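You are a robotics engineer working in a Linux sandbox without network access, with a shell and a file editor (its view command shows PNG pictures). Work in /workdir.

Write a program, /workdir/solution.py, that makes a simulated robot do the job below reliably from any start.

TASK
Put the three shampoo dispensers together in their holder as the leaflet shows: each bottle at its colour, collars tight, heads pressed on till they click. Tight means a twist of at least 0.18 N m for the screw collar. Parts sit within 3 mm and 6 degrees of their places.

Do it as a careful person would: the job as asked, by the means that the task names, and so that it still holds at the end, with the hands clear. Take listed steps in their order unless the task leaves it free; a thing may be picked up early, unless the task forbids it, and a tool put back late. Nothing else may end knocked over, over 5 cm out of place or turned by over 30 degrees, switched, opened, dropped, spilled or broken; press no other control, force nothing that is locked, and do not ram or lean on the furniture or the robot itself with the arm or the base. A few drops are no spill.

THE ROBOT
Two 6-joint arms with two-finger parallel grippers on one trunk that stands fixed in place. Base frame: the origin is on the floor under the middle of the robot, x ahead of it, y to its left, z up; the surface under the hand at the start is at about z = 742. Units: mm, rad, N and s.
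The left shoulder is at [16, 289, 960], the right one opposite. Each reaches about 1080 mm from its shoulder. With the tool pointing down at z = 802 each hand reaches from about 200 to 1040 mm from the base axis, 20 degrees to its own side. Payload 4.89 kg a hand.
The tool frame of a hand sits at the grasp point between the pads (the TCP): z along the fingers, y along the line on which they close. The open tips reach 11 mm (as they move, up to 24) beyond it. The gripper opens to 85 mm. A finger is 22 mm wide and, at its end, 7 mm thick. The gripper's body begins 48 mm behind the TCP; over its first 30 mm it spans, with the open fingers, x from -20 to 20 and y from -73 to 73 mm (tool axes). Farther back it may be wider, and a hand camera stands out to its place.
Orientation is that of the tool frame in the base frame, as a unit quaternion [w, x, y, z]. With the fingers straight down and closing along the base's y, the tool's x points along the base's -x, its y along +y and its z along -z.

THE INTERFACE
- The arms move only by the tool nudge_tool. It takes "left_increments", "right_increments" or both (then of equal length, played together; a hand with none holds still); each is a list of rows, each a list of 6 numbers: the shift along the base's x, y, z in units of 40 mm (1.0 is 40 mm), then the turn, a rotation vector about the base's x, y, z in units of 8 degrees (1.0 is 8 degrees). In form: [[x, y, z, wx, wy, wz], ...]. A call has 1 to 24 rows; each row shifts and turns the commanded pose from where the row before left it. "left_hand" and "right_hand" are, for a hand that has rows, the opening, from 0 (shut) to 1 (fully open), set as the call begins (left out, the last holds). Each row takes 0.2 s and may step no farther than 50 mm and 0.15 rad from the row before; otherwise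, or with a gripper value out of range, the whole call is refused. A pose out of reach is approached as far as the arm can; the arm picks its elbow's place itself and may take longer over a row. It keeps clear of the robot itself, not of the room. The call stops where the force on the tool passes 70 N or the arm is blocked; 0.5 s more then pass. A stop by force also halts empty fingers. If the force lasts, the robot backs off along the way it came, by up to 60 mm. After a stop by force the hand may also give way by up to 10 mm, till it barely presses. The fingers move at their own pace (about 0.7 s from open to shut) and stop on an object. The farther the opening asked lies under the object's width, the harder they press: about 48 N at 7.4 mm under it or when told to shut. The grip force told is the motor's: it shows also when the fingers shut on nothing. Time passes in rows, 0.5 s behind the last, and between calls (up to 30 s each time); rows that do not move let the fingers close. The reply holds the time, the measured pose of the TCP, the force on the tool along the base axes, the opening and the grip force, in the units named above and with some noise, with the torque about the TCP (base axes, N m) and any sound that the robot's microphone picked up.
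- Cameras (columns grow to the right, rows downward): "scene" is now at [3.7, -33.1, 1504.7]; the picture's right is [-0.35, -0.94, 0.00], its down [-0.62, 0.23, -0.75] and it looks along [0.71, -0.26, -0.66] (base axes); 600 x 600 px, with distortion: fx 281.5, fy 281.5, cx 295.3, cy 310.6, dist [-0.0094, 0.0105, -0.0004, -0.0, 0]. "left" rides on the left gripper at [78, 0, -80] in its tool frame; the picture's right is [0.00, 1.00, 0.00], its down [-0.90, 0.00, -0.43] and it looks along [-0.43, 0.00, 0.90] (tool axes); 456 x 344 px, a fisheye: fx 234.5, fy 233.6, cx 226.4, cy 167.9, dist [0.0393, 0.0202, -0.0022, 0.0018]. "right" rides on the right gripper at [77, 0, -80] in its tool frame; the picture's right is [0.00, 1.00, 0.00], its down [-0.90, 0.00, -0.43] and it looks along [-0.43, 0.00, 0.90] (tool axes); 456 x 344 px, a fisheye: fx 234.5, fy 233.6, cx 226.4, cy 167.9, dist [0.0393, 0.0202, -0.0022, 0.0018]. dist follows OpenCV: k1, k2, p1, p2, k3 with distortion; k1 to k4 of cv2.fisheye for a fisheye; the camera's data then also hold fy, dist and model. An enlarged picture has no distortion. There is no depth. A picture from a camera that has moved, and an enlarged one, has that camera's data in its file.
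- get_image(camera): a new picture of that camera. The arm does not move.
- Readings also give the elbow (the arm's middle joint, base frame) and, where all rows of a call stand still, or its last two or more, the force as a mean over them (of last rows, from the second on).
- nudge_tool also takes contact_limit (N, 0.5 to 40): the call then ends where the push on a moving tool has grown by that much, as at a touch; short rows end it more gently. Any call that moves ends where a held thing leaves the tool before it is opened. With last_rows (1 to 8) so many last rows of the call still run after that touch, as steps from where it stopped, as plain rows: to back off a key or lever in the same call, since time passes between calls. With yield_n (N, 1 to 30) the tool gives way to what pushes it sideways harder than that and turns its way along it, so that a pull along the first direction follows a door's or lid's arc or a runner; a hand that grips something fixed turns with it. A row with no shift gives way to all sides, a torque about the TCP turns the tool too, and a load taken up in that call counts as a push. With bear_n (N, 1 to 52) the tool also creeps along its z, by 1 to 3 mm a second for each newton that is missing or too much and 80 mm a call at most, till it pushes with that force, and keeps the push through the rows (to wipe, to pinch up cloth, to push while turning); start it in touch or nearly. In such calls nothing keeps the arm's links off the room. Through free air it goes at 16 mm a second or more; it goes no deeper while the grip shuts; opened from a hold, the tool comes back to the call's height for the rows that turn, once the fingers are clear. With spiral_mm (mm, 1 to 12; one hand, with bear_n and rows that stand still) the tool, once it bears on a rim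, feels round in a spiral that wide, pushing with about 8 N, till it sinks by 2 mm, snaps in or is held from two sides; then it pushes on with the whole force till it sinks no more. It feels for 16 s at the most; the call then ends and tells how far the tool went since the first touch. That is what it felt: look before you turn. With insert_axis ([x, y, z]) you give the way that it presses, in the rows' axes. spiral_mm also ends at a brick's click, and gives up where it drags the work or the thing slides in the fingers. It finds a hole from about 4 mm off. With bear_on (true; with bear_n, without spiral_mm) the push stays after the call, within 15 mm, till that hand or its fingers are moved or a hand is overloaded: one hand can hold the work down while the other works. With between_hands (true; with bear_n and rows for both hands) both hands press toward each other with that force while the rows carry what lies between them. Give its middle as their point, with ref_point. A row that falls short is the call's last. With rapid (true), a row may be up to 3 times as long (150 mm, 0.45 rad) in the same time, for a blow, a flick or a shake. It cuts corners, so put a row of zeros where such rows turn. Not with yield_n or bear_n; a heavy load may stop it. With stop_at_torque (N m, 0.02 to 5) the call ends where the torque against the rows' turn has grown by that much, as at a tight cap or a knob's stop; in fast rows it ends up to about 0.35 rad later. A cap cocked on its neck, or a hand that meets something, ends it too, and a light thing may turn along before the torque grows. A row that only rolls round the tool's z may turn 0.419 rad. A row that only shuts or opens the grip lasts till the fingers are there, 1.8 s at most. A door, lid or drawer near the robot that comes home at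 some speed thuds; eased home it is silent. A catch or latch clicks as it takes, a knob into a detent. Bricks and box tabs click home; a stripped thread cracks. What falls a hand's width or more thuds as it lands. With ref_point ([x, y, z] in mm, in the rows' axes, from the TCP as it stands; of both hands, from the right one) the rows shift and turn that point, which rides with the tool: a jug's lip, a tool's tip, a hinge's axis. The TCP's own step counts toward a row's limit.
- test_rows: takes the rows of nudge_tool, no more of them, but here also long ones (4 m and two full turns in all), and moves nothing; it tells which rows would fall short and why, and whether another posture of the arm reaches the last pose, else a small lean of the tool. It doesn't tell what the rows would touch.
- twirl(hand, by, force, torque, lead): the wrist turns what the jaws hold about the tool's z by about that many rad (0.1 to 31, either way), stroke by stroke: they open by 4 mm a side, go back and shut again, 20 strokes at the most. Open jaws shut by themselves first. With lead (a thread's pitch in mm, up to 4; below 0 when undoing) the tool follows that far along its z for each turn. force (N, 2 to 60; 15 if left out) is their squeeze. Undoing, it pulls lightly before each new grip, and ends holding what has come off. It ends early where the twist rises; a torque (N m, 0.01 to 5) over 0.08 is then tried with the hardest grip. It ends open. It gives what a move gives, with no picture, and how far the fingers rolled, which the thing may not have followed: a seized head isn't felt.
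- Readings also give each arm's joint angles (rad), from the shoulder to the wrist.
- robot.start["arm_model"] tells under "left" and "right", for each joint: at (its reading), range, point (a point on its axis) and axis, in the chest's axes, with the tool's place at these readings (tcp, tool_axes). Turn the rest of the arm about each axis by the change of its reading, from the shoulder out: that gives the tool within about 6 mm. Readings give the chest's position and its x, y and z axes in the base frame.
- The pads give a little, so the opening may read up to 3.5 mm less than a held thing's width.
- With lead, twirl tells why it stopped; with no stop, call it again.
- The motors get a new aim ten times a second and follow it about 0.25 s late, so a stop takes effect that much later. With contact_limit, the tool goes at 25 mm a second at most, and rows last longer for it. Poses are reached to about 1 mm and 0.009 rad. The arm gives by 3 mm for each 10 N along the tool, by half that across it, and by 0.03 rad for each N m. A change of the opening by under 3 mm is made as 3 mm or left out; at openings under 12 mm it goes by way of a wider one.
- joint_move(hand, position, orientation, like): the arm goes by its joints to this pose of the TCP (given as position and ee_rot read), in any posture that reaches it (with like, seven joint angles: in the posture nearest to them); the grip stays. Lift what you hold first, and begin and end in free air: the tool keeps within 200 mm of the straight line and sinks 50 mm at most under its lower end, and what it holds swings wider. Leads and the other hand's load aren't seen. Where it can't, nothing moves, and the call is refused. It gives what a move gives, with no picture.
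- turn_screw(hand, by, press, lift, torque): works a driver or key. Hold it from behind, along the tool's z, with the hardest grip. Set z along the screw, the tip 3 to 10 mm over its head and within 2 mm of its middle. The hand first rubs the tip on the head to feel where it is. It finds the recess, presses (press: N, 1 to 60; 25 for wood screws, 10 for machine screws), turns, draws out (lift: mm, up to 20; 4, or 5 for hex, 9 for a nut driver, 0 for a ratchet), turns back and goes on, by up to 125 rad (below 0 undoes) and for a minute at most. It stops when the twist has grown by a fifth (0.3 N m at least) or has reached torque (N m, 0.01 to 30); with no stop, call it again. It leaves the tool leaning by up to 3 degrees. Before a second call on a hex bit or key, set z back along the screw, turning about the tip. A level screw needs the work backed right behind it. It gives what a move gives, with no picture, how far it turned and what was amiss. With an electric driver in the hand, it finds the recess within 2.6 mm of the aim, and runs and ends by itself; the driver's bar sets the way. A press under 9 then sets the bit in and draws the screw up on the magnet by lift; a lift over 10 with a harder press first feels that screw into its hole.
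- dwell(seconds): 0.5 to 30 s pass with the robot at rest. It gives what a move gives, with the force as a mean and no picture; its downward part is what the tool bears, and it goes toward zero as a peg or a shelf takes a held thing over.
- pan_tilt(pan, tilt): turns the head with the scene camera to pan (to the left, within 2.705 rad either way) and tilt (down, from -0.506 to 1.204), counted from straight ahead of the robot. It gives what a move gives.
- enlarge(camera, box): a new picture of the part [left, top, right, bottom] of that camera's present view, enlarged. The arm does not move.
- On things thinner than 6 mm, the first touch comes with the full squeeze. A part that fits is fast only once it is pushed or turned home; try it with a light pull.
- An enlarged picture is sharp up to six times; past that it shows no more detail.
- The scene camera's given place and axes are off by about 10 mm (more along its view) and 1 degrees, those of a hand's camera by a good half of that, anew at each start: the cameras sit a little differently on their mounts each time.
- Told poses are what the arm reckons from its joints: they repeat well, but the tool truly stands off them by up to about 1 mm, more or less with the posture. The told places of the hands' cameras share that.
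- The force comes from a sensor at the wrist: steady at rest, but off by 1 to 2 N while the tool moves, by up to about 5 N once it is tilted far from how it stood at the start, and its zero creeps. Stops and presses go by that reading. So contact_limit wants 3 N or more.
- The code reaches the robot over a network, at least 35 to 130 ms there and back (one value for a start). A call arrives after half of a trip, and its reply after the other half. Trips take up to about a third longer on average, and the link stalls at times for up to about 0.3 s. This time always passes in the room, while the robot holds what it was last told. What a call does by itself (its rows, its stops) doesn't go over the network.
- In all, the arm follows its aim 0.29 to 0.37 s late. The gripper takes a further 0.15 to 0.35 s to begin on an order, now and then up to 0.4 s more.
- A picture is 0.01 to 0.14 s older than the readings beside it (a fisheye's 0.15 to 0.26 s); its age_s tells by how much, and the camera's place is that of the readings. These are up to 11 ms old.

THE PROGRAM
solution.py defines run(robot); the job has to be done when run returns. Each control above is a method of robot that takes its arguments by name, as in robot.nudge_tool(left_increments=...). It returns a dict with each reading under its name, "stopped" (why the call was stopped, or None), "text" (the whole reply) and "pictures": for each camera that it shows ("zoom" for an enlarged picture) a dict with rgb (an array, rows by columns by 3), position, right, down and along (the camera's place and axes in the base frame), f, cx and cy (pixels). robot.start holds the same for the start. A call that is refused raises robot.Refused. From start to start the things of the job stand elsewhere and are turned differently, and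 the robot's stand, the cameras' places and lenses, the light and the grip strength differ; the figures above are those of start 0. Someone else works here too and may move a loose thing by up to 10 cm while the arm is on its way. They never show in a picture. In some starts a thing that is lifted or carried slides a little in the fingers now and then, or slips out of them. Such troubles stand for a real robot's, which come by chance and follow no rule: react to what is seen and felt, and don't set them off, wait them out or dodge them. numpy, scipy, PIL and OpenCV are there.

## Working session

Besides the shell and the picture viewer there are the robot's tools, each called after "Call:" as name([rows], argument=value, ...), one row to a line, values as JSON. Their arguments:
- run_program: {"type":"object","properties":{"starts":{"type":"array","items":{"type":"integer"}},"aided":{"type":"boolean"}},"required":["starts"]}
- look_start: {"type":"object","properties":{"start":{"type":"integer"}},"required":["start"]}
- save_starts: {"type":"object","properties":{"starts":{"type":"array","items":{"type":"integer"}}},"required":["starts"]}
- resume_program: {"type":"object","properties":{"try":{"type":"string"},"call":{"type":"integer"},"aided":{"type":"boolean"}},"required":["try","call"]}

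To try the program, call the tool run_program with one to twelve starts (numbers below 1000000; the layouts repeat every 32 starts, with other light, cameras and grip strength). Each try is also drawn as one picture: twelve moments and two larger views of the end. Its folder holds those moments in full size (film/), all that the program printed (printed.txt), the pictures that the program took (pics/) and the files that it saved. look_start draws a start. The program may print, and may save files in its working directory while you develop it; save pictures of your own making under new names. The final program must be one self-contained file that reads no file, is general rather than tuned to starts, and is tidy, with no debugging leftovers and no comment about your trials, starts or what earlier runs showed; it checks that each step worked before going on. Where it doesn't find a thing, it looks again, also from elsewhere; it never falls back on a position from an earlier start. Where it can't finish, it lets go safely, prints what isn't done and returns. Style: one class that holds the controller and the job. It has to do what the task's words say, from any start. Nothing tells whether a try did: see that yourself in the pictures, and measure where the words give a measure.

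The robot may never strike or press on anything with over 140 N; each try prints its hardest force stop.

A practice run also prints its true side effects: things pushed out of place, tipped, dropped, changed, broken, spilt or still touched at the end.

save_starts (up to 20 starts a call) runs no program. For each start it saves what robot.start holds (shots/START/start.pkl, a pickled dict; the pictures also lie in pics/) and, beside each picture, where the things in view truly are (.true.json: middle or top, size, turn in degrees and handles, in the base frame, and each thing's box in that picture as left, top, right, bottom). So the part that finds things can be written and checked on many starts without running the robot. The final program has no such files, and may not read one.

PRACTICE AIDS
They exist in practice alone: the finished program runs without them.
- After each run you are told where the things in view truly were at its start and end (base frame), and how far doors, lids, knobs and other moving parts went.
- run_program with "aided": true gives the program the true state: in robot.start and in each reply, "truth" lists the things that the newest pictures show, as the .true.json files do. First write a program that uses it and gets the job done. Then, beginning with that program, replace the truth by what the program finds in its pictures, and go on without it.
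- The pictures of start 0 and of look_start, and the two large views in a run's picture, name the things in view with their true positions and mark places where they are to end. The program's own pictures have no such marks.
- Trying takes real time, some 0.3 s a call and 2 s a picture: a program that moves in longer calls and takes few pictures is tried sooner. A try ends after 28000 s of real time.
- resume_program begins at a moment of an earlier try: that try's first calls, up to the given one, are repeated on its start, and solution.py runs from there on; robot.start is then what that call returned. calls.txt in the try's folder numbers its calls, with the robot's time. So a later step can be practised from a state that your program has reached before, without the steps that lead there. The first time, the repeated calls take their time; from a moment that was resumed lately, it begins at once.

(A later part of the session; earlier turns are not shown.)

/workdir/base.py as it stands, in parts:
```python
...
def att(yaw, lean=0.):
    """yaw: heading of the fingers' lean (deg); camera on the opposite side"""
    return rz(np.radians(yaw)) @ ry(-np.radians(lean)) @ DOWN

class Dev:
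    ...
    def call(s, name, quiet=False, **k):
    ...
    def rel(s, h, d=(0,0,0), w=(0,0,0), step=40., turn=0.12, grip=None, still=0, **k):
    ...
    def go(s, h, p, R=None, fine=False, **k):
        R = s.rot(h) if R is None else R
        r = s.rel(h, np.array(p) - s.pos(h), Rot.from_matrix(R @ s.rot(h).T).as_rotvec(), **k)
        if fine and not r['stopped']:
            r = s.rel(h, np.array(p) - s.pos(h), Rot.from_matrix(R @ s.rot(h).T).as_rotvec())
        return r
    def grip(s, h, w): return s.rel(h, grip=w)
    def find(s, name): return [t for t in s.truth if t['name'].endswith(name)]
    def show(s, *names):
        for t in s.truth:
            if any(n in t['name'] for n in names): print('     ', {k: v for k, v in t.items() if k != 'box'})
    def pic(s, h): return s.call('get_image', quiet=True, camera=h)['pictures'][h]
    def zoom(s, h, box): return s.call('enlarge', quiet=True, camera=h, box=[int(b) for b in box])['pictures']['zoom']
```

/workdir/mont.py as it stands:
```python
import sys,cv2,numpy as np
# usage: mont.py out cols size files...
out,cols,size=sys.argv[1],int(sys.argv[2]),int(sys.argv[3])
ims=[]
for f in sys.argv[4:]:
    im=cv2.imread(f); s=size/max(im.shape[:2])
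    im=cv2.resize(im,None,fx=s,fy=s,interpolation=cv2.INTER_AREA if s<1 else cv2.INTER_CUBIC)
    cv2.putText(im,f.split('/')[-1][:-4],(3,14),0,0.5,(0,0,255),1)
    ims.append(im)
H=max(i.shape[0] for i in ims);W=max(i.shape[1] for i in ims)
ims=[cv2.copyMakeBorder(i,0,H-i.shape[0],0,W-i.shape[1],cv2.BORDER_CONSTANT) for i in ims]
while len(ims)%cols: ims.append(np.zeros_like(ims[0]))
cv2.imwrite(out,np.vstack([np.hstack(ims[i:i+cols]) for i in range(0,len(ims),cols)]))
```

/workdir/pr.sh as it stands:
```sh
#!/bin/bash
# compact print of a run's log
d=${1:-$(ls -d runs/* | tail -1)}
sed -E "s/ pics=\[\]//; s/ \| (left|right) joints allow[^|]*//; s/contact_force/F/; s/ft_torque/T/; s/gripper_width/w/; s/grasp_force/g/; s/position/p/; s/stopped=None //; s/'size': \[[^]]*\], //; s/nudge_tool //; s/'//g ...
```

```bash
cd /workdir && sed -i 's/s\/: \/ \/g"/s\/: \/ \/g; s\/; the commanded pose now[^:|]*\/\/g; s\/\\| stopped .*\/\/; s\/\\| q \\[[^]]*\\] \/\/"/' pr.sh; ./pr.sh | grep -v -E '\-(289|364|293|368|297|372)\.0'; d=$(ls -d runs/* | tail -1); python3 mont.py v/m.png 3 456 $d/pics/*_zoom.png
```

```text
[0.344, 1.196, 0.0, 0.34, 1.538, 1.58, -0.782]
#1 right {} [0.9s] : t 168.4 | p [851.2, 3.0, 887.4] | F [0.0, 0.6, 0.1] | T [-0.08, 0.0, 0.0] | w 54.0 | g 0.1
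#2 right {} [0.6s] : t 169.3 | p [851.3, 2.8, 886.3] | F [0.4, 0.5, 0.3] | T [-0.07, 0.06, -0.01] | w 54.0 | g 0.1
#3 right {right_hand 0.0} [3.0s] : t 171.7 | p [851.4, 3.0, 886.6] | F [0.8, 1.1, 0.4] | mean force [0.53, 0.75, 0.53] | T [-0.06, 0.06, -0.01] | w 35.9 | g 38.0
#4 right {} [2.6s] : t 173.2 | p [851.6, 2.7, 886.6] | F [0.0, 0.7, 0.1] | mean force [0.15, 0.55, 0.2] | T [0.03, -0.07, 0.01] | w 35.9 | g 37.2
#5 right {} [2.4s] : t 174.7 | p [851.6, 2.7, 886.5] | F [0.7, 0.0, 0.5] | mean force [0.63, -0.06, 0.28] | T [0.08, 0.14, 0.34] | w 35.9 | g 37.7
      {name bottle holder, centre [852.0, 2.0, 758.0], yaw -102.0, tilt 0, foot_top_z [738.0, 778.0]}
      {name blue pump bottle, centre [851.0, 3.0, 810.0], yaw -104.0, tilt 0, foot_top_z [748.0, 873.0]}
      {name screw collar, centre [851.0, 3.0, 868.0], yaw 80.0, tilt 0, foot_top_z [859.0, 877.0]}
#7 right {right_hand 0.5882352941176471} [1.6s] : t 176.3 | p [851.6, 2.8, 886.6] | F [0.3, -0.1, 0.6] | mean force [0.51, -0.1, 0.22] | T [0.01, 0.04, 0.01] | w 50.0 | g 0.1
#8 right {} [0.9s] : t 177.4 | p [849.9, 1.2, 944.5] | F [0.9, 0.2, 0.1] | T [-0.02, 0.13, -0.01] | w 50.0 | g 0.1 | right hand out of reach, approached as far as the arm can row 2 (row 2 joint 3 at its end (1 is at the shoulder); short by 12.0 mm and 0.0 rad)
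#9 right {right_hand 0.5294117647058824} [1.2s] : t 179.7 | p [729.2, -220.6, 961.7] | F [1.0, 0.4, 0.3] | T [-0.06, 0.15, -0.01] | w 45.1 | g 0.0
#10 right {} [1.0s] : t 181.4 | p [731.8, -221.8, 770.3] | F [0.4, -0.6, 0.8] | T [0.09, 0.04, 0.0] | w 45.1 | g 0.0
#11 right {} [0.5s] : t 182.4 | p [730.3, -221.8, 770.4] | F [0.7, 0.0, 1.4] | T [0.01, 0.1, -0.01] | w 45.1 | g 0.1
#12 right {right_hand 0.0} [1.6s] : t 183.9 | p [730.3, -221.8, 770.5] | F [1.0, 0.0, 1.4] | mean force [0.88, -0.06, 1.33] | T [-0.01, 0.14, 0.0] | w 24.8 | g 37.7
#13 right {} [1.8s] : t 185.6 | p [730.5, -221.8, 956.6] | F [0.5, -0.1, 0.6] | T [0.04, 0.07, -0.01] | w 24.8 | g 38.0
      {name pump head, centre [720.0, -222.0, 940.0], yaw -88.0, tilt 0, foot_top_z [929.0, 951.0]}
#16 right {} [2.7s] : t 188.2 | p [850.3, 2.6, 941.2] | F [-0.1, -0.2, 0.6] | T [0.04, -0.01, 0.0] | w 24.8 | g 37.5
#17 right {} [1.4s] : t 189.2 | p [850.5, 2.4, 941.6] | F [0.0, -0.4, 0.1] | T [0.05, 0.0, -0.01] | w 24.8 | g 37.5
#19 right {contact_limit 4} [3.5s] stopped=stopped in row 9 (right hand) the force on the tool changed by as much as was asked: t 191.7 | p [852.1, 3.1, 930.3] | F [0.3, 0.1, 0.7] | T [-0.02, 0.06, -0.02] | w 24.8 | g 37.9
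      {name dip pump, centre [851.0, 3.0, 832.0], yaw -89.0, tilt 0, foot_top_z [760.0, 904.0]}
      {name blue pump bottle, centre [852.0, 3.0, 810.0], yaw -104.0, tilt 0, foot_top_z [748.0, 873.0]}
      {name pump head, centre [841.0, 6.0, 913.0], yaw -102.0, tilt 0, foot_top_z [902.0, 924.0]}
#21 right {} [2.3s] : t 193.2 | p [851.6, 2.7, 930.2] | F [0.2, -0.3, 3.2] | mean force [0.21, -0.19, 3.03] | T [-0.03, 0.06, 0.0] | w 24.8 | g 37.7
#22 right {} [2.3s] : t 194.8 | p [851.8, 2.6, 930.2] | F [-0.5, 0.3, 5.4] | mean force [-0.43, 0.07, 5.08] | T [-0.05, 0.08, 0.0] | w 24.8 | g 37.4
#23 right {} [2.3s] : t 196.3 | p [851.7, 2.7, 929.9] | F [-0.2, 0.6, 5.9] | mean force [0.11, 0.39, 6.1] | T [-0.08, 0.07, -0.01] | w 24.8 | g 37.8
#24 right {} [2.9s] : t 197.8 | p [851.9, 2.7, 929.9] | F [-0.3, 0.6, 8.2] | mean force [-0.49, 0.49, 7.91] | T [-0.09, 0.14, 0.0] | w 24.8 | g 37.8
#25 right {} [2.3s] : t 199.3 | p [851.9, 2.7, 929.9] | F [-0.6, 0.5, 8.7] | mean force [-0.68, 0.54, 8.42] | T [-0.08, 0.12, 0.0] | w 24.8 | g 37.1
#26 right {} [2.4s] : t 200.9 | p [851.5, 2.7, 928.5] | F [0.2, 0.1, 8.7] | mean force [0.24, 0.45, 8.43] | T [-0.07, 0.08, 0.01] | w 24.8 | g 37.9
#27 right {} [2.5s] : t 202.4 | p [851.9, 2.6, 928.4] | F [-0.5, 0.4, 9.5] | mean force [-0.7, 0.44, 9.54] | T [-0.08, 0.11, 0.0] | w 24.8 | g 37.7
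#28 right {} [2.6s] : t 203.9 | p [852.0, 2.6, 928.2] | F [-1.4, 0.5, 11.4] | mean force [-1.13, 0.45, 11.04] | T [-0.1, 0.06, 0.0] | w 24.8 | g 37.6
#29 right {} [2.7s] : t 205.5 | p [851.7, 2.7, 928.0] | F [-0.3, 0.6, 11.4] | mean force [-0.36, 0.51, 11.24] | T [-0.09, 0.06, 0.01] | w 24.8 | g 37.6
#30 right {} [2.5s] : t 207.0 | p [851.4, 2.5, 925.8] | F [-0.6, -0.5, 10.5] | mean force [-0.7, -0.21, 10.48] | T [-0.04, 0.02, 0.0] | w 24.8 | g 37.4
#31 right {} [2.8s] : t 208.5 | p [851.7, 2.5, 925.8] | F [-1.7, -0.3, 11.5] | mean force [-1.48, -0.26, 11.6] | T [-0.02, 0.02, 0.03] | w 24.8 | g 37.9
#32 right {} [2.6s] : t 210.1 | p [851.6, 2.6, 925.6] | F [-1.3, -0.2, 13.1] | mean force [-0.88, -0.73, 13.4] | T [-0.04, 0.06, 0.01] | w 24.8 | g 37.6
#33 right {} [2.3s] : t 211.6 | p [851.7, 2.5, 925.4] | F [-1.7, -0.2, 15.2] | mean force [-1.57, -0.23, 15.07] | T [-0.05, 0.07, 0.03] | w 24.8 | g 37.9
#34 right {} [2.5s] : t 213.1 | p [851.9, 2.8, 925.2] | F [-2.1, -1.4, 16.1] | mean force [-2.03, -1.39, 16.23] | T [-0.06, 0.05, 0.02] | w 24.8 | g 37.4
#35 right {} [2.8s] : t 214.7 | p [851.5, 2.5, 925.1] | F [-0.8, -0.5, 17.8] | mean force [-0.79, -0.47, 17.56] | T [-0.05, 0.02, 0.01] | w 24.8 | g 37.9
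#36 right {} [2.9s] : t 216.2 | p [851.8, 2.5, 924.9] | F [-2.1, -0.2, 19.4] | mean force [-1.88, -0.39, 19.07] | T [-0.05, 0.07, 0.01] | w 24.8 | g 37.9
#37 right {} [2.7s] : t 217.7 | p [851.8, 2.5, 924.8] | F [-1.9, -0.1, 18.9] | mean force [-2.1, -0.23, 19.34] | T [-0.08, 0.06, 0.03] | w 24.8 | g 38.1
#38 right {} [2.7s] : t 219.2 | p [851.6, 2.5, 924.7] | F [-1.0, -0.2, 21.1] | mean force [-0.95, -0.16, 20.62] | T [-0.07, 0.02, 0.02] | w 24.8 | g 37.9
#39 right {} [2.9s] : t 220.8 | p [851.7, 2.6, 924.3] | F [-2.5, -0.5, 22.3] | mean force [-2.49, -0.35, 22.64] | T [0.0, 0.06, 0.03] | w 24.8 | g 37.5
#40 right {} [2.7s] : t 222.3 | p [851.4, 2.6, 924.1] | F [-1.0, -0.1, 23.6] | mean force [-1.03, -0.23, 23.55] | T [-0.1, -0.03, 0.01] | w 24.8 | g 37.6
#41 right {} [2.7s] : t 223.8 | p [851.7, 2.7, 923.9] | F [-2.5, -0.1, 25.3] | mean force [-2.49, -0.42, 25.51] | T [-0.04, 0.04, 0.03] | w 24.8 | g 37.2
#42 right {} [2.8s] : t 225.3 | p [851.5, 2.7, 923.8] | F [-0.9, -0.3, 25.0] | mean force [-1.05, -0.24, 25.34] | T [-0.03, -0.01, 0.02] | w 24.8 | g 38.1
#43 right {} [2.8s] : t 226.9 | p [851.8, 2.6, 923.9] | F [-0.9, -0.6, 27.6] | mean force [-0.76, -0.28, 27.23] | T [-0.1, -0.01, 0.01] | w 24.8 | g 37.8
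#44 right {} [2.9s] : t 228.4 | p [851.9, 2.6, 923.5] | F [-1.4, 0.0, 28.8] | mean force [-2.07, -0.42, 28.61] | T [-0.06, 0.05, 0.01] | w 24.8 | g 37.6
#45 right {} [2.9s] : t 229.9 | p [851.8, 2.7, 922.0] | F [-0.7, 0.0, 28.7] | mean force [-0.91, -0.27, 29.37] | T [-0.09, 0.05, 0.01] | w 24.8 | g 37.3
      {name dip pump, centre [852.0, 3.0, 832.0], yaw -87.0, tilt 0, foot_top_z [760.0, 904.0]}
      {name blue pump bottle, centre [852.0, 3.0, 810.0], yaw -102.0, tilt 0, foot_top_z [748.0, 872.0]}
      {name pump head, centre [841.0, 5.0, 906.0], yaw -102.0, tilt 0, foot_top_z [895.0, 918.0]}
#47 right {} [3.7s] : t 232.2 | p [852.1, 2.9, 921.9] | F [-0.3, 0.2, 13.2] | mean force [-0.46, 0.16, 13.35] | T [-0.06, -0.01, 0.01] | w 24.8 | g 37.7
#48 right {right_hand 0.5294117647058824} [2.7s] : t 234.4 | p [852.0, 2.8, 922.0] | F [0.0, 0.8, 0.8] | mean force [0.19, 0.59, 0.86] | T [-0.1, 0.0, 0.0] | w 44.8 | g 0.0
#49 right {} [0.5s] : t 235.3 | p [851.3, 2.0, 936.8] | F [0.3, 0.2, 0.8] | T [-0.02, 0.04, -0.01] | w 44.8 | g 0.1 | right hand out of reach, approached as far as the arm can row 1 (row 1 joint 3 at its end (1 is at the shoulder); short by 8.0 mm and 0.0 rad)
      {name dip pump, centre [852.0, 3.0, 832.0], yaw -87.0, tilt 0, foot_top_z [760.0, 904.0]}
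      {name blue pump bottle, centre [852.0, 3.0, 810.0], yaw -102.0, tilt 0, foot_top_z [748.0, 872.0]}
      {name pump head, centre [841.0, 5.0, 907.0], yaw -102.0, tilt 1, foot_top_z [895.0, 918.0]}
#51 right {right_hand 0.0} [1.7s] : t 236.8 | p [760.2, -19.6, 960.1] | F [0.4, 0.1, 0.8] | T [-0.01, 0.05, 0.0] | w 0.0 | g 28.9
#52 right {} [0.8s] : t 237.9 | p [779.5, 17.2, 960.2] | F [0.4, -0.4, 0.6] | T [0.07, 0.03, 0.01] | w 0.0 | g 29.4
#53 right {} [1.0s] : t 239.2 | p [770.0, 18.7, 860.1] | F [0.1, -0.2, -0.3] | T [0.03, 0.02, 0.03] | w 0.0 | g 28.9
```

View /workdir/v/m.png

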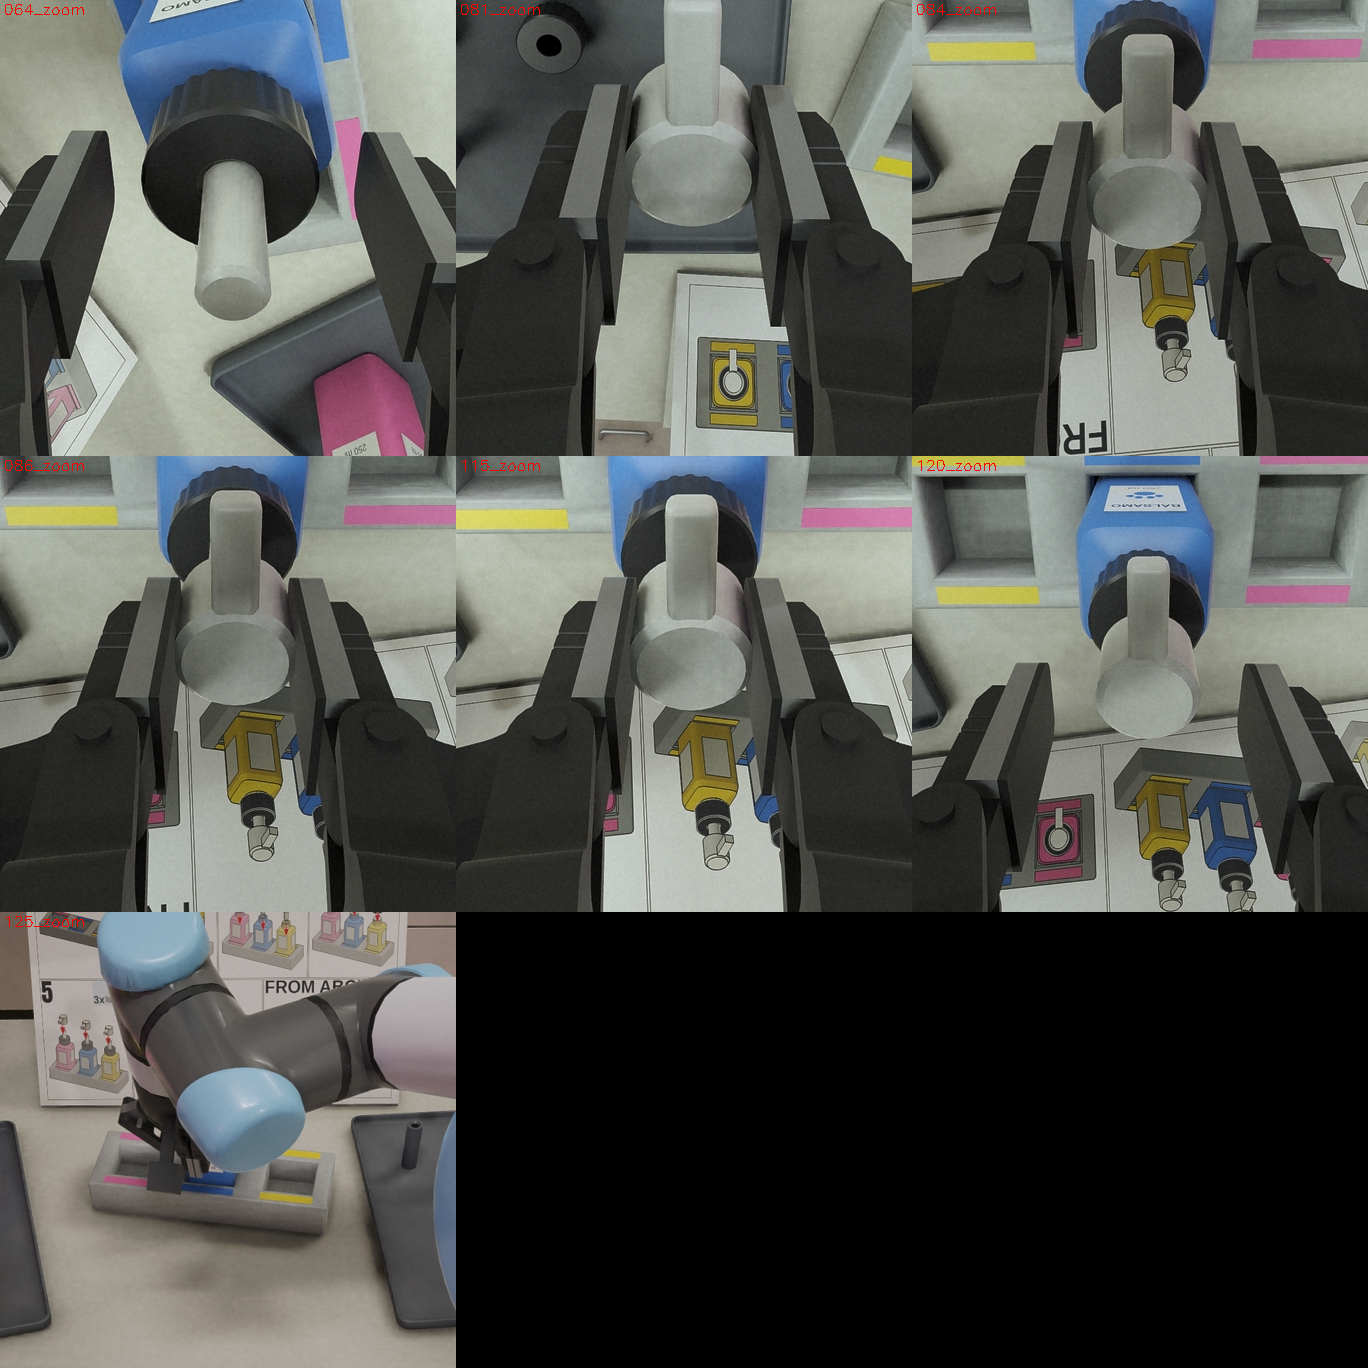

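```bash
cd /workdir && sed -n '50,54p;94,99p' runs/007_start16/calls.txt; cat > exp.py <<'E'
def run(robot):
    d = Dev(robot); h = 'right'
    for i in range(25):
        r = d.rel(h, [0, 0, -2], still=2)
        if r['right_contact_force'][2] > 55 or 'click' in r['text']: break
    print(r['text']); print({k: v for k, v in r.items() if k not in ('text', 'truth')})
    for i in range(3): r = d.rel(h, [0, 0, -2], still=2)
    d.zoom(h, [148, 140, 308, 320]); d.show('head', 'dip', 'blue')
    d.rel(h, [0, 0, 20], step=4, still=2)
    d.grip(h, 45); d.go(h, [845, 2, 990], att(-12, 20)); d.zoom(h, [148, 100, 308, 300]); d.show('head', 'dip', 'blue')
    # push the holder with shut fingers, near its yellow end
    u = np.array([np.cos(np.radians(-102)), np.sin(np.radians(-102)), 0]); v = np.array([np.cos(np.radians(-12)), np.sin(np.radians(-12)), 0])
    K = np.array([852, 2, 0.])
    d.go(h, K + 80 * u + [0, 0, 990], att(-12, 20), grip=0)
    d.go(h, K + 80 * u - 80 * v + [0, 0, 990], att(-12, 0))
    d.go(h, K + 80 * u - 80 * v + [0, 0, 785], att(-12, 0))
    for i in range(3):
        d.rel(h, 35 * v, step=3, contact_limit=20); d.pic(h); d.show('holder')
E
cat base.py exp.py > solution.py
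```

```text
50 167.0 s twirl
51 167.1 s enlarge
52 168.4 s nudge_tool
53 169.3 s nudge_tool
54 171.7 s nudge_tool
94 226.9 s nudge_tool
95 228.4 s nudge_tool
96 229.9 s nudge_tool
97 230.0 s enlarge
98 232.2 s nudge_tool
99 234.4 s nudge_tool
```

Call:
resume_program(try="runs/007_start16", call=96, aided=true)

```text
start 16: the program ran to its end; ended at 279 s after 36 calls; force stops 0; side effects: pu holder is still touched; picture: runs/008_start16/film.png
truly, at the start (base frame, mm): bottle holder middle [852.0, 2.0, 758.0], turned -102.0 degrees; pink pump bottle middle [889.0, 286.0, 804.0], turned -74.0 degrees; dip pump middle [890.0, -214.0, 814.0], turned -88.0 degrees; blue pump bottle middle [822.0, 384.0, 804.0], turned -85.0 degrees; dip pump middle [893.0, -289.0, 814.0], turned -88.0 degrees; yellow pump bottle middle [736.0, 259.0, 804.0], turned -69.0 degrees; dip pump middle [897.0, -364.0, 814.0], turned -88.0 degrees; screw collar middle [805.0, -218.0, 751.0], turned 92.0 degrees; pump head middle [720.0, -222.0, 753.0], turned -88.0 degrees; screw collar middle [809.0, -293.0, 751.0], turned 92.0 degrees; pump head middle [723.0, -297.0, 753.0], turned -88.0 degrees; screw collar middle [812.0, -368.0, 751.0], turned 92.0 degrees; pump head middle [726.0, -372.0, 753.0], turned -88.0 degrees; bottle tray middle [794.0, 322.0, 745.0], turned -78.0 degrees; pump tray middle [814.0, -293.0, 768.0], turned -88.0 degrees
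truly, at the end (base frame, mm): bottle holder middle [901.0, 1.0, 758.0], turned -78.0 degrees; pink pump bottle middle [889.0, 286.0, 804.0], turned -74.0 degrees; dip pump middle [901.0, 1.0, 832.0], turned -65.0 degrees; blue pump bottle middle [901.0, 2.0, 810.0], turned -79.0 degrees; dip pump middle [893.0, -289.0, 814.0], turned -88.0 degrees; yellow pump bottle middle [736.0, 259.0, 804.0], turned -69.0 degrees; dip pump middle [897.0, -364.0, 814.0], turned -88.0 degrees; screw collar middle [901.0, 2.0, 868.0], turned 105.0 degrees; pump head middle [890.0, -1.0, 902.0], turned -79.0 degrees; screw collar middle [809.0, -293.0, 751.0], turned 92.0 degrees; pump head middle [723.0, -297.0, 753.0], turned -88.0 degrees; screw collar middle [812.0, -368.0, 751.0], turned 92.0 degrees; pump head middle [726.0, -372.0, 753.0], turned -88.0 degrees; pump tray middle [814.0, -293.0, 768.0], turned -88.0 degrees; dispenser leaflet middle [1102.0, -11.0, 871.0], turned -92.0 degrees; bottle tray middle [794.0, 322.0, 745.0], turned -78.0 degrees
], 'size': [25.0, 46.0, 22.0], 'yaw': -88.0, 'tilt': 0, 'foot_top_z': [742.0, 764.0]}
#28 nudge_tool right {'right_hand': 0.0} [0.8s] pics=[] stopped=None :: time_s: 266.3 | position: [835.6, -76.3, 988.9] | ee_rot: [0.171, 0.102, 0.98, -0.018] | contact_force: [0.8, 0.4, 0.0] | ft_torque: [-0.05, 0.14, -0.01] | gripper_width: 0.0 | grasp_force: 30.2 | right joints allow a turn about the tool's z of: [2.443, -3.491]
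#29 nudge_tool right {} [1.0s] pics=[] stopped=None :: time_s: 267.6 | position: [756.6, -59.3, 991.0] | ee_rot: [0.003, 0.104, 0.995, 0.002] | contact_force: [0.7, 0.2, 0.3] | ft_torque: [-0.01, 0.1, -0.01] | gripper_width: 0.0 | grasp_force: 30.6 | right joints allow a turn about the tool's z of: [2.443, -3.491]
#30 nudge_tool right {} [1.5s] pics=[] stopped=None :: time_s: 269.6 | position: [757.5, -60.0, 785.4] | ee_rot: [-0.002, 0.104, 0.995, 0.001] | contact_force: [0.1, -0.2, 0.9] | ft_torque: [0.03, -0.01, 0.01] | gripper_width: 0.0 | grasp_force: 30.9 | right joints allow a turn about the tool's z of: [2.443, -3.491]
#31 nudge_tool right {'contact_limit': 20} [3.7s] pics=[] stopped=None :: time_s: 272.7 | position: [789.0, -66.0, 786.3] | ee_rot: [-0.005, 0.103, 0.995, 0.001] | contact_force: [-9.8, 0.0, 4.5] | ft_torque: [0.07, 0.1, 0.03] | gripper_width: 0.0 | grasp_force: 30.2 | right joints allow a turn about the tool's z of: [2.443, -3.491]
      {'name': 'bottle holder', 'centre': [857.0, 2.0, 758.0], 'size': [250.0, 90.0, 40.0], 'yaw': -99.0, 'tilt': 0, 'foot_top_z': [738.0, 778.0]}
#33 nudge_tool right {'contact_limit': 20} [5.2s] pics=[] stopped=None :: time_s: 275.9 | position: [824.6, -73.9, 785.8] | ee_rot: [-0.004, 0.104, 0.995, 0.0] | contact_force: [-8.5, -0.2, 3.0] | ft_torque: [-0.07, 0.07, 0.02] | gripper_width: 0.0 | grasp_force: 30.8 | right joints allow a turn about the tool's z of: [2.443, -3.491]
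      {'name': 'bottle holder', 'centre': [879.0, 0.0, 758.0], 'size': [250.0, 90.0, 40.0], 'yaw': -88.0, 'tilt': 0, 'foot_top_z': [738.0, 778.0]}
#35 nudge_tool right {'contact_limit': 20} [5.1s] pics=[] stopped=None :: time_s: 279.1 | position: [859.4, -81.1, 786.0] | ee_rot: [-0.004, 0.104, 0.995, 0.0] | contact_force: [-8.9, 0.5, 4.1] | ft_torque: [-0.1, 0.07, 0.03] | gripper_width: 0.0 | grasp_force: 30.4 | right joints allow a turn about the tool's z of: [2.618, -3.491]
      {'name': 'bottle holder', 'centre': [901.0, 1.0, 758.0], 'size': [250.0, 90.0, 40.0], 'yaw': -78.0, 'tilt': 0, 'foot_top_z': [738.0, 778.0]}
```

```bash
cd /workdir && ./pr.sh | grep -v -E '\-(289|364|293|368|297|372)\.0'
```

```text
#1 right {} [2.6s] : t 231.3 | p [852.1, 2.6, 920.0] | F [-1.4, -1.2, 29.0] | mean force [-1.5, -0.86, 29.56] | T [0.02, -0.02, 0.0] | w 24.8 | g 37.3
#2 right {} [2.9s] : t 232.6 | p [852.0, 2.8, 918.8] | F [-1.5, -1.1, 29.3] | mean force [-1.69, -1.0, 29.59] | T [-0.04, 0.02, 0.0] | w 24.8 | g 37.6
#3 right {} [2.5s] : t 233.9 | p [852.3, 2.5, 916.6] | F [-1.1, -1.0, 29.9] | mean force [-1.59, -0.83, 29.8] | T [-0.06, 0.06, 0.0] | w 24.8 | g 38.1
#4 right {} [2.7s] : t 235.2 | p [852.3, 2.5, 916.4] | F [-2.4, -1.0, 33.2] | mean force [-1.83, -0.84, 32.71] | T [-0.06, 0.06, 0.02] | w 24.8 | g 37.9
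#5 right {} [2.8s] : t 236.6 | p [852.4, 2.6, 912.1] | F [-1.8, -1.7, 29.0] | mean force [-2.02, -1.4, 29.44] | T [0.0, -0.02, 0.0] | w 24.8 | g 38.5| heard snap
#6 right {} [2.7s] : t 237.9 | p [852.5, 2.6, 912.1] | F [-2.7, -1.7, 31.4] | mean force [-2.58, -1.78, 31.6] | T [0.0, 0.01, -0.01] | w 24.8 | g 38.1
#7 right {} [2.7s] : t 239.2 | p [852.6, 2.7, 908.6] | F [-2.0, -1.6, 28.4] | mean force [-2.92, -1.8, 32.87] | T [-0.01, 0.01, 0.0] | w 24.8 | g 37.4
#8 right {} [2.6s] : t 240.6 | p [852.7, 2.6, 906.2] | F [-2.2, -0.6, 27.9] | mean force [-2.45, -0.94, 28.64] | T [-0.1, -0.04, 0.0] | w 24.8 | g 38.4
#9 right {} [2.5s] : t 241.9 | p [852.6, 2.9, 903.8] | F [0.3, -0.5, 28.8] | mean force [0.2, -0.61, 28.75] | T [-0.1, 0.01, -0.01] | w 24.8 | g 37.6
#10 right {} [2.5s] : t 243.2 | p [852.6, 2.9, 902.5] | F [-2.0, -0.7, 29.3] | mean force [-1.79, -0.96, 29.51] | T [-0.08, 0.01, -0.01] | w 24.8 | g 37.9
#11 right {} [2.7s] : t 244.6 | p [852.5, 2.6, 900.9] | F [-0.3, -0.3, 30.9] | mean force [-0.31, -0.34, 30.24] | T [-0.17, 0.06, -0.01] | w 24.8 | g 37.9
#12 right {} [3.1s] : t 245.9 | p [852.6, 2.7, 900.8] | F [-2.8, -0.7, 33.0] | mean force [-2.72, -0.69, 33.05] | T [-0.21, 0.0, 0.0] | w 24.8 | g 37.4
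#13 right {} [2.9s] : t 247.2 | p [852.5, 2.6, 900.8] | F [-0.1, -0.6, 36.3] | mean force [-0.68, -0.49, 36.02] | T [-0.16, -0.04, 0.0] | w 24.8 | g 37.6
#14 right {} [3.3s] : t 248.5 | p [852.6, 2.7, 900.8] | F [-3.7, -0.6, 39.6] | mean force [-3.53, -0.96, 39.47] | T [-0.26, 0.08, -0.02] | w 24.8 | g 38.0
#15 right {} [3.2s] : t 249.9 | p [852.5, 2.6, 900.8] | F [-0.4, -0.6, 42.9] | mean force [-0.85, -0.58, 42.58] | T [-0.17, 0.11, -0.02] | w 24.8 | g 37.8
#16 right {} [3.4s] : t 251.2 | p [852.6, 2.7, 900.7] | F [-4.6, -1.3, 46.4] | mean force [-4.01, -1.28, 45.99] | T [-0.26, 0.1, -0.02] | w 24.8 | g 38.0
#17 right {} [3.5s] : t 252.5 | p [852.5, 2.6, 900.7] | F [-0.1, 0.2, 48.6] | mean force [-0.84, -0.72, 49.2] | T [-0.3, 0.05, -0.03] | w 24.8 | g 37.8
#18 right {} [3.7s] : t 253.9 | p [852.6, 2.7, 900.7] | F [-4.1, -1.3, 52.4] | mean force [-4.16, -1.44, 52.59] | T [-0.22, 0.15, -0.01] | w 24.8 | g 38.5
#19 right {} [3.6s] : t 255.2 | p [852.4, 2.6, 900.6] | F [-1.4, -1.1, 56.2] | mean force [-1.11, -0.88, 55.77] | T [-0.31, 0.29, -0.01] | w 24.8 | g 37.8
t 255.2
left_p [648.3, 300.0, 1031.6]
left_q [0.001, -0.001, 1.0, 0.002]
left_F [0.1, -0.4, 0.5]
left_mean force [0.19, -0.32, 0.46]
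left_T [0.06, 0.02, 0.0]
left_w 62.5
left_g 0.1
left_joint angles [-0.021, 0.257, 0.0, 1.569, 1.826, 1.576, -0.019]
left_elbow [168.0, 415.1, 1371.0]
right_p [852.4, 2.6, 900.6]
right_q [0.009, 0.104, 0.995, 0.003]
right_F [-1.4, -1.1, 56.2]
right_mean force [-1.11, -0.88, 55.77]
right_T [-0.31, 0.29, -0.01]
right_w 24.8
right_g 37.8
right_joint angles [0.34, 1.185, 0.0, 0.335, 1.538, 1.573, 0.548]
right_elbow [428.9, -282.1, 1120.1]
right joints allow a turn about the tools z of [2.443, -3.491]
chest p [-1.3, 0.1, 960.1]
chest axes [[1.0, 0.0, 0.0016], [0.0, 1.0, 0.0], [-0.0016, 0.0, 1.0]]
head pan, tilt [-0.024, 0.876]
{stopped None, t 255.2, left_p [648.3, 300.0, 1031.6], left_q [0.001, -0.001, 1.0, 0.002], left_F [0.1, -0.4, 0.5], left_mean force [0.19, -0.32, 0.46], left_T [0.06, 0.02, 0.0], left_w 62.5, left_g 0.1, left_joint angles [-0.021, 0.257, 0.0, 1.569, 1.826, 1.576, -0.019], left_elbow [168.0, 415.1, 1371.0], right_position [852.4, 2.6, 900.6], right_ee_rot [0.009, 0.104, 0.995, 0.003], right_contact_force [-1.4, -1.1, 56.2], right_mean force [-1.11, -0.88, 55.77], right_ft_torque [-0.31, 0.29, -0.01], right_gripper_width 24.8, right_grasp_force 37.8, right_joint angles [0.34, 1.185, 0.0, 0.335, 1.538, 1.573, 0.548], right_elbow [428.9, -282.1, 1120.1], "right joints allow a turn about the tools z of" [2.443, -3.491], chest position [-1.3, 0.1, 960.1], chest axes [[1.0, 0.0, 0.0016], [0.0, 1.0, 0.0], [-0.0016, 0.0, 1.0]], head pan, tilt [-0.024, 0.876], pictures {}}
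#20 right {} [3.7s] : t 256.5 | p [852.5, 2.6, 900.6] | F [-4.8, -1.2, 59.1] | mean force [-4.21, -1.47, 59.19] | T [-0.27, 0.16, -0.02] | w 24.8 | g 38.0
#21 right {} [3.9s] : t 257.9 | p [852.5, 2.6, 900.6] | F [-4.9, -1.9, 62.6] | mean force [-4.24, -1.53, 62.46] | T [-0.22, 0.25, -0.01] | w 24.8 | g 37.9
#22 right {} [4.1s] : t 259.2 | p [852.4, 2.6, 900.5] | F [-1.3, -0.5, 65.7] | mean force [-1.56, -1.03, 65.37] | T [-0.32, 0.28, -0.03] | w 24.8 | g 38.2
      {name dip pump, centre [852.0, 3.0, 832.0], yaw -87.0, tilt 0, foot_top_z [760.0, 904.0]}
      {name blue pump bottle, centre [852.0, 3.0, 810.0], yaw -102.0, tilt 0, foot_top_z [748.0, 872.0]}
      {name pump head, centre [841.0, 5.0, 902.0], yaw -101.0, tilt 0, foot_top_z [891.0, 913.0]}
#24 right {} [5.6s] : t 261.4 | p [852.6, 2.7, 900.6] | F [-0.8, -0.6, 32.6] | mean force [-1.12, -0.77, 33.07] | T [-0.22, -0.08, -0.01] | w 24.8 | g 37.7
#25 right {right_hand 0.5294117647058824} [3.4s] : t 263.6 | p [852.6, 2.6, 900.7] | F [0.3, 1.0, 0.7] | mean force [0.04, 0.56, 1.09] | T [-0.14, 0.04, -0.01] | w 45.1 | g 0.0
#26 right {} [0.8s] : t 264.9 | p [844.9, 2.0, 971.1] | F [0.6, 0.4, 0.2] | T [-0.05, 0.1, -0.05] | w 45.1 | g 0.1
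      {name dip pump, centre [852.0, 3.0, 832.0], yaw -87.0, tilt 0, foot_top_z [760.0, 904.0]}
      {name blue pump bottle, centre [852.0, 3.0, 810.0], yaw -102.0, tilt 0, foot_top_z [748.0, 872.0]}
      {name pump head, centre [841.0, 5.0, 902.0], yaw -101.0, tilt 0, foot_top_z [891.0, 913.0]}
#28 right {right_hand 0.0} [0.8s] : t 266.3 | p [835.6, -76.3, 988.9] | F [0.8, 0.4, 0.0] | T [-0.05, 0.14, -0.01] | w 0.0 | g 30.2
#29 right {} [1.0s] : t 267.6 | p [756.6, -59.3, 991.0] | F [0.7, 0.2, 0.3] | T [-0.01, 0.1, -0.01] | w 0.0 | g 30.6
#30 right {} [1.5s] : t 269.6 | p [757.5, -60.0, 785.4] | F [0.1, -0.2, 0.9] | T [0.03, -0.01, 0.01] | w 0.0 | g 30.9
#31 right {contact_limit 20} [3.7s] : t 272.7 | p [789.0, -66.0, 786.3] | F [-9.8, 0.0, 4.5] | T [0.07, 0.1, 0.03] | w 0.0 | g 30.2
      {name bottle holder, centre [857.0, 2.0, 758.0], yaw -99.0, tilt 0, foot_top_z [738.0, 778.0]}
#33 right {contact_limit 20} [5.2s] : t 275.9 | p [824.6, -73.9, 785.8] | F [-8.5, -0.2, 3.0] | T [-0.07, 0.07, 0.02] | w 0.0 | g 30.8
      {name bottle holder, centre [879.0, 0.0, 758.0], yaw -88.0, tilt 0, foot_top_z [738.0, 778.0]}
#35 right {contact_limit 20} [5.1s] : t 279.1 | p [859.4, -81.1, 786.0] | F [-8.9, 0.5, 4.1] | T [-0.1, 0.07, 0.03] | w 0.0 | g 30.4
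      {name bottle holder, centre [901.0, 1.0, 758.0], yaw -78.0, tilt 0, foot_top_z [738.0, 778.0]}
```

```bash
cd /workdir && cat > exp.py <<'E'
def run(robot):
    d = Dev(robot); print(time.time())
    K = d.find('holder')[0]
    front = K['yaw'] < 0
    for pan, tilt in ((0.5, 0.4), (1.0, 0.4)):
        d.call('pan_tilt', pan=pan * (1 if front else -1), tilt=tilt); d.pic('scene'); d.show('leaflet', 'drawer', 'switch', 'breaker')
    print([t['name'] for t in d.truth])
    if front:
        h = 'right'; Kc = np.array(K['centre']); R = att(K['yaw'] + 90, 30)
        d.go(h, Kc + [-30, 0, 130], R, grip=0)
        d.go(h, Kc + [-10, 0, 80], R)
        d.go(h, Kc + [-10, 0, 22], R, contact_limit=8, step=5)
        d.rel(h, [-110, 0, 0], step=10); d.pic('scene'); d.show('holder')
        d.rel(h, [5, 0, 0]); d.rel(h, [0, 0, 100])
    print(time.time())
E
cat base.py exp.py > solution.py
```

```text
(no output)
```

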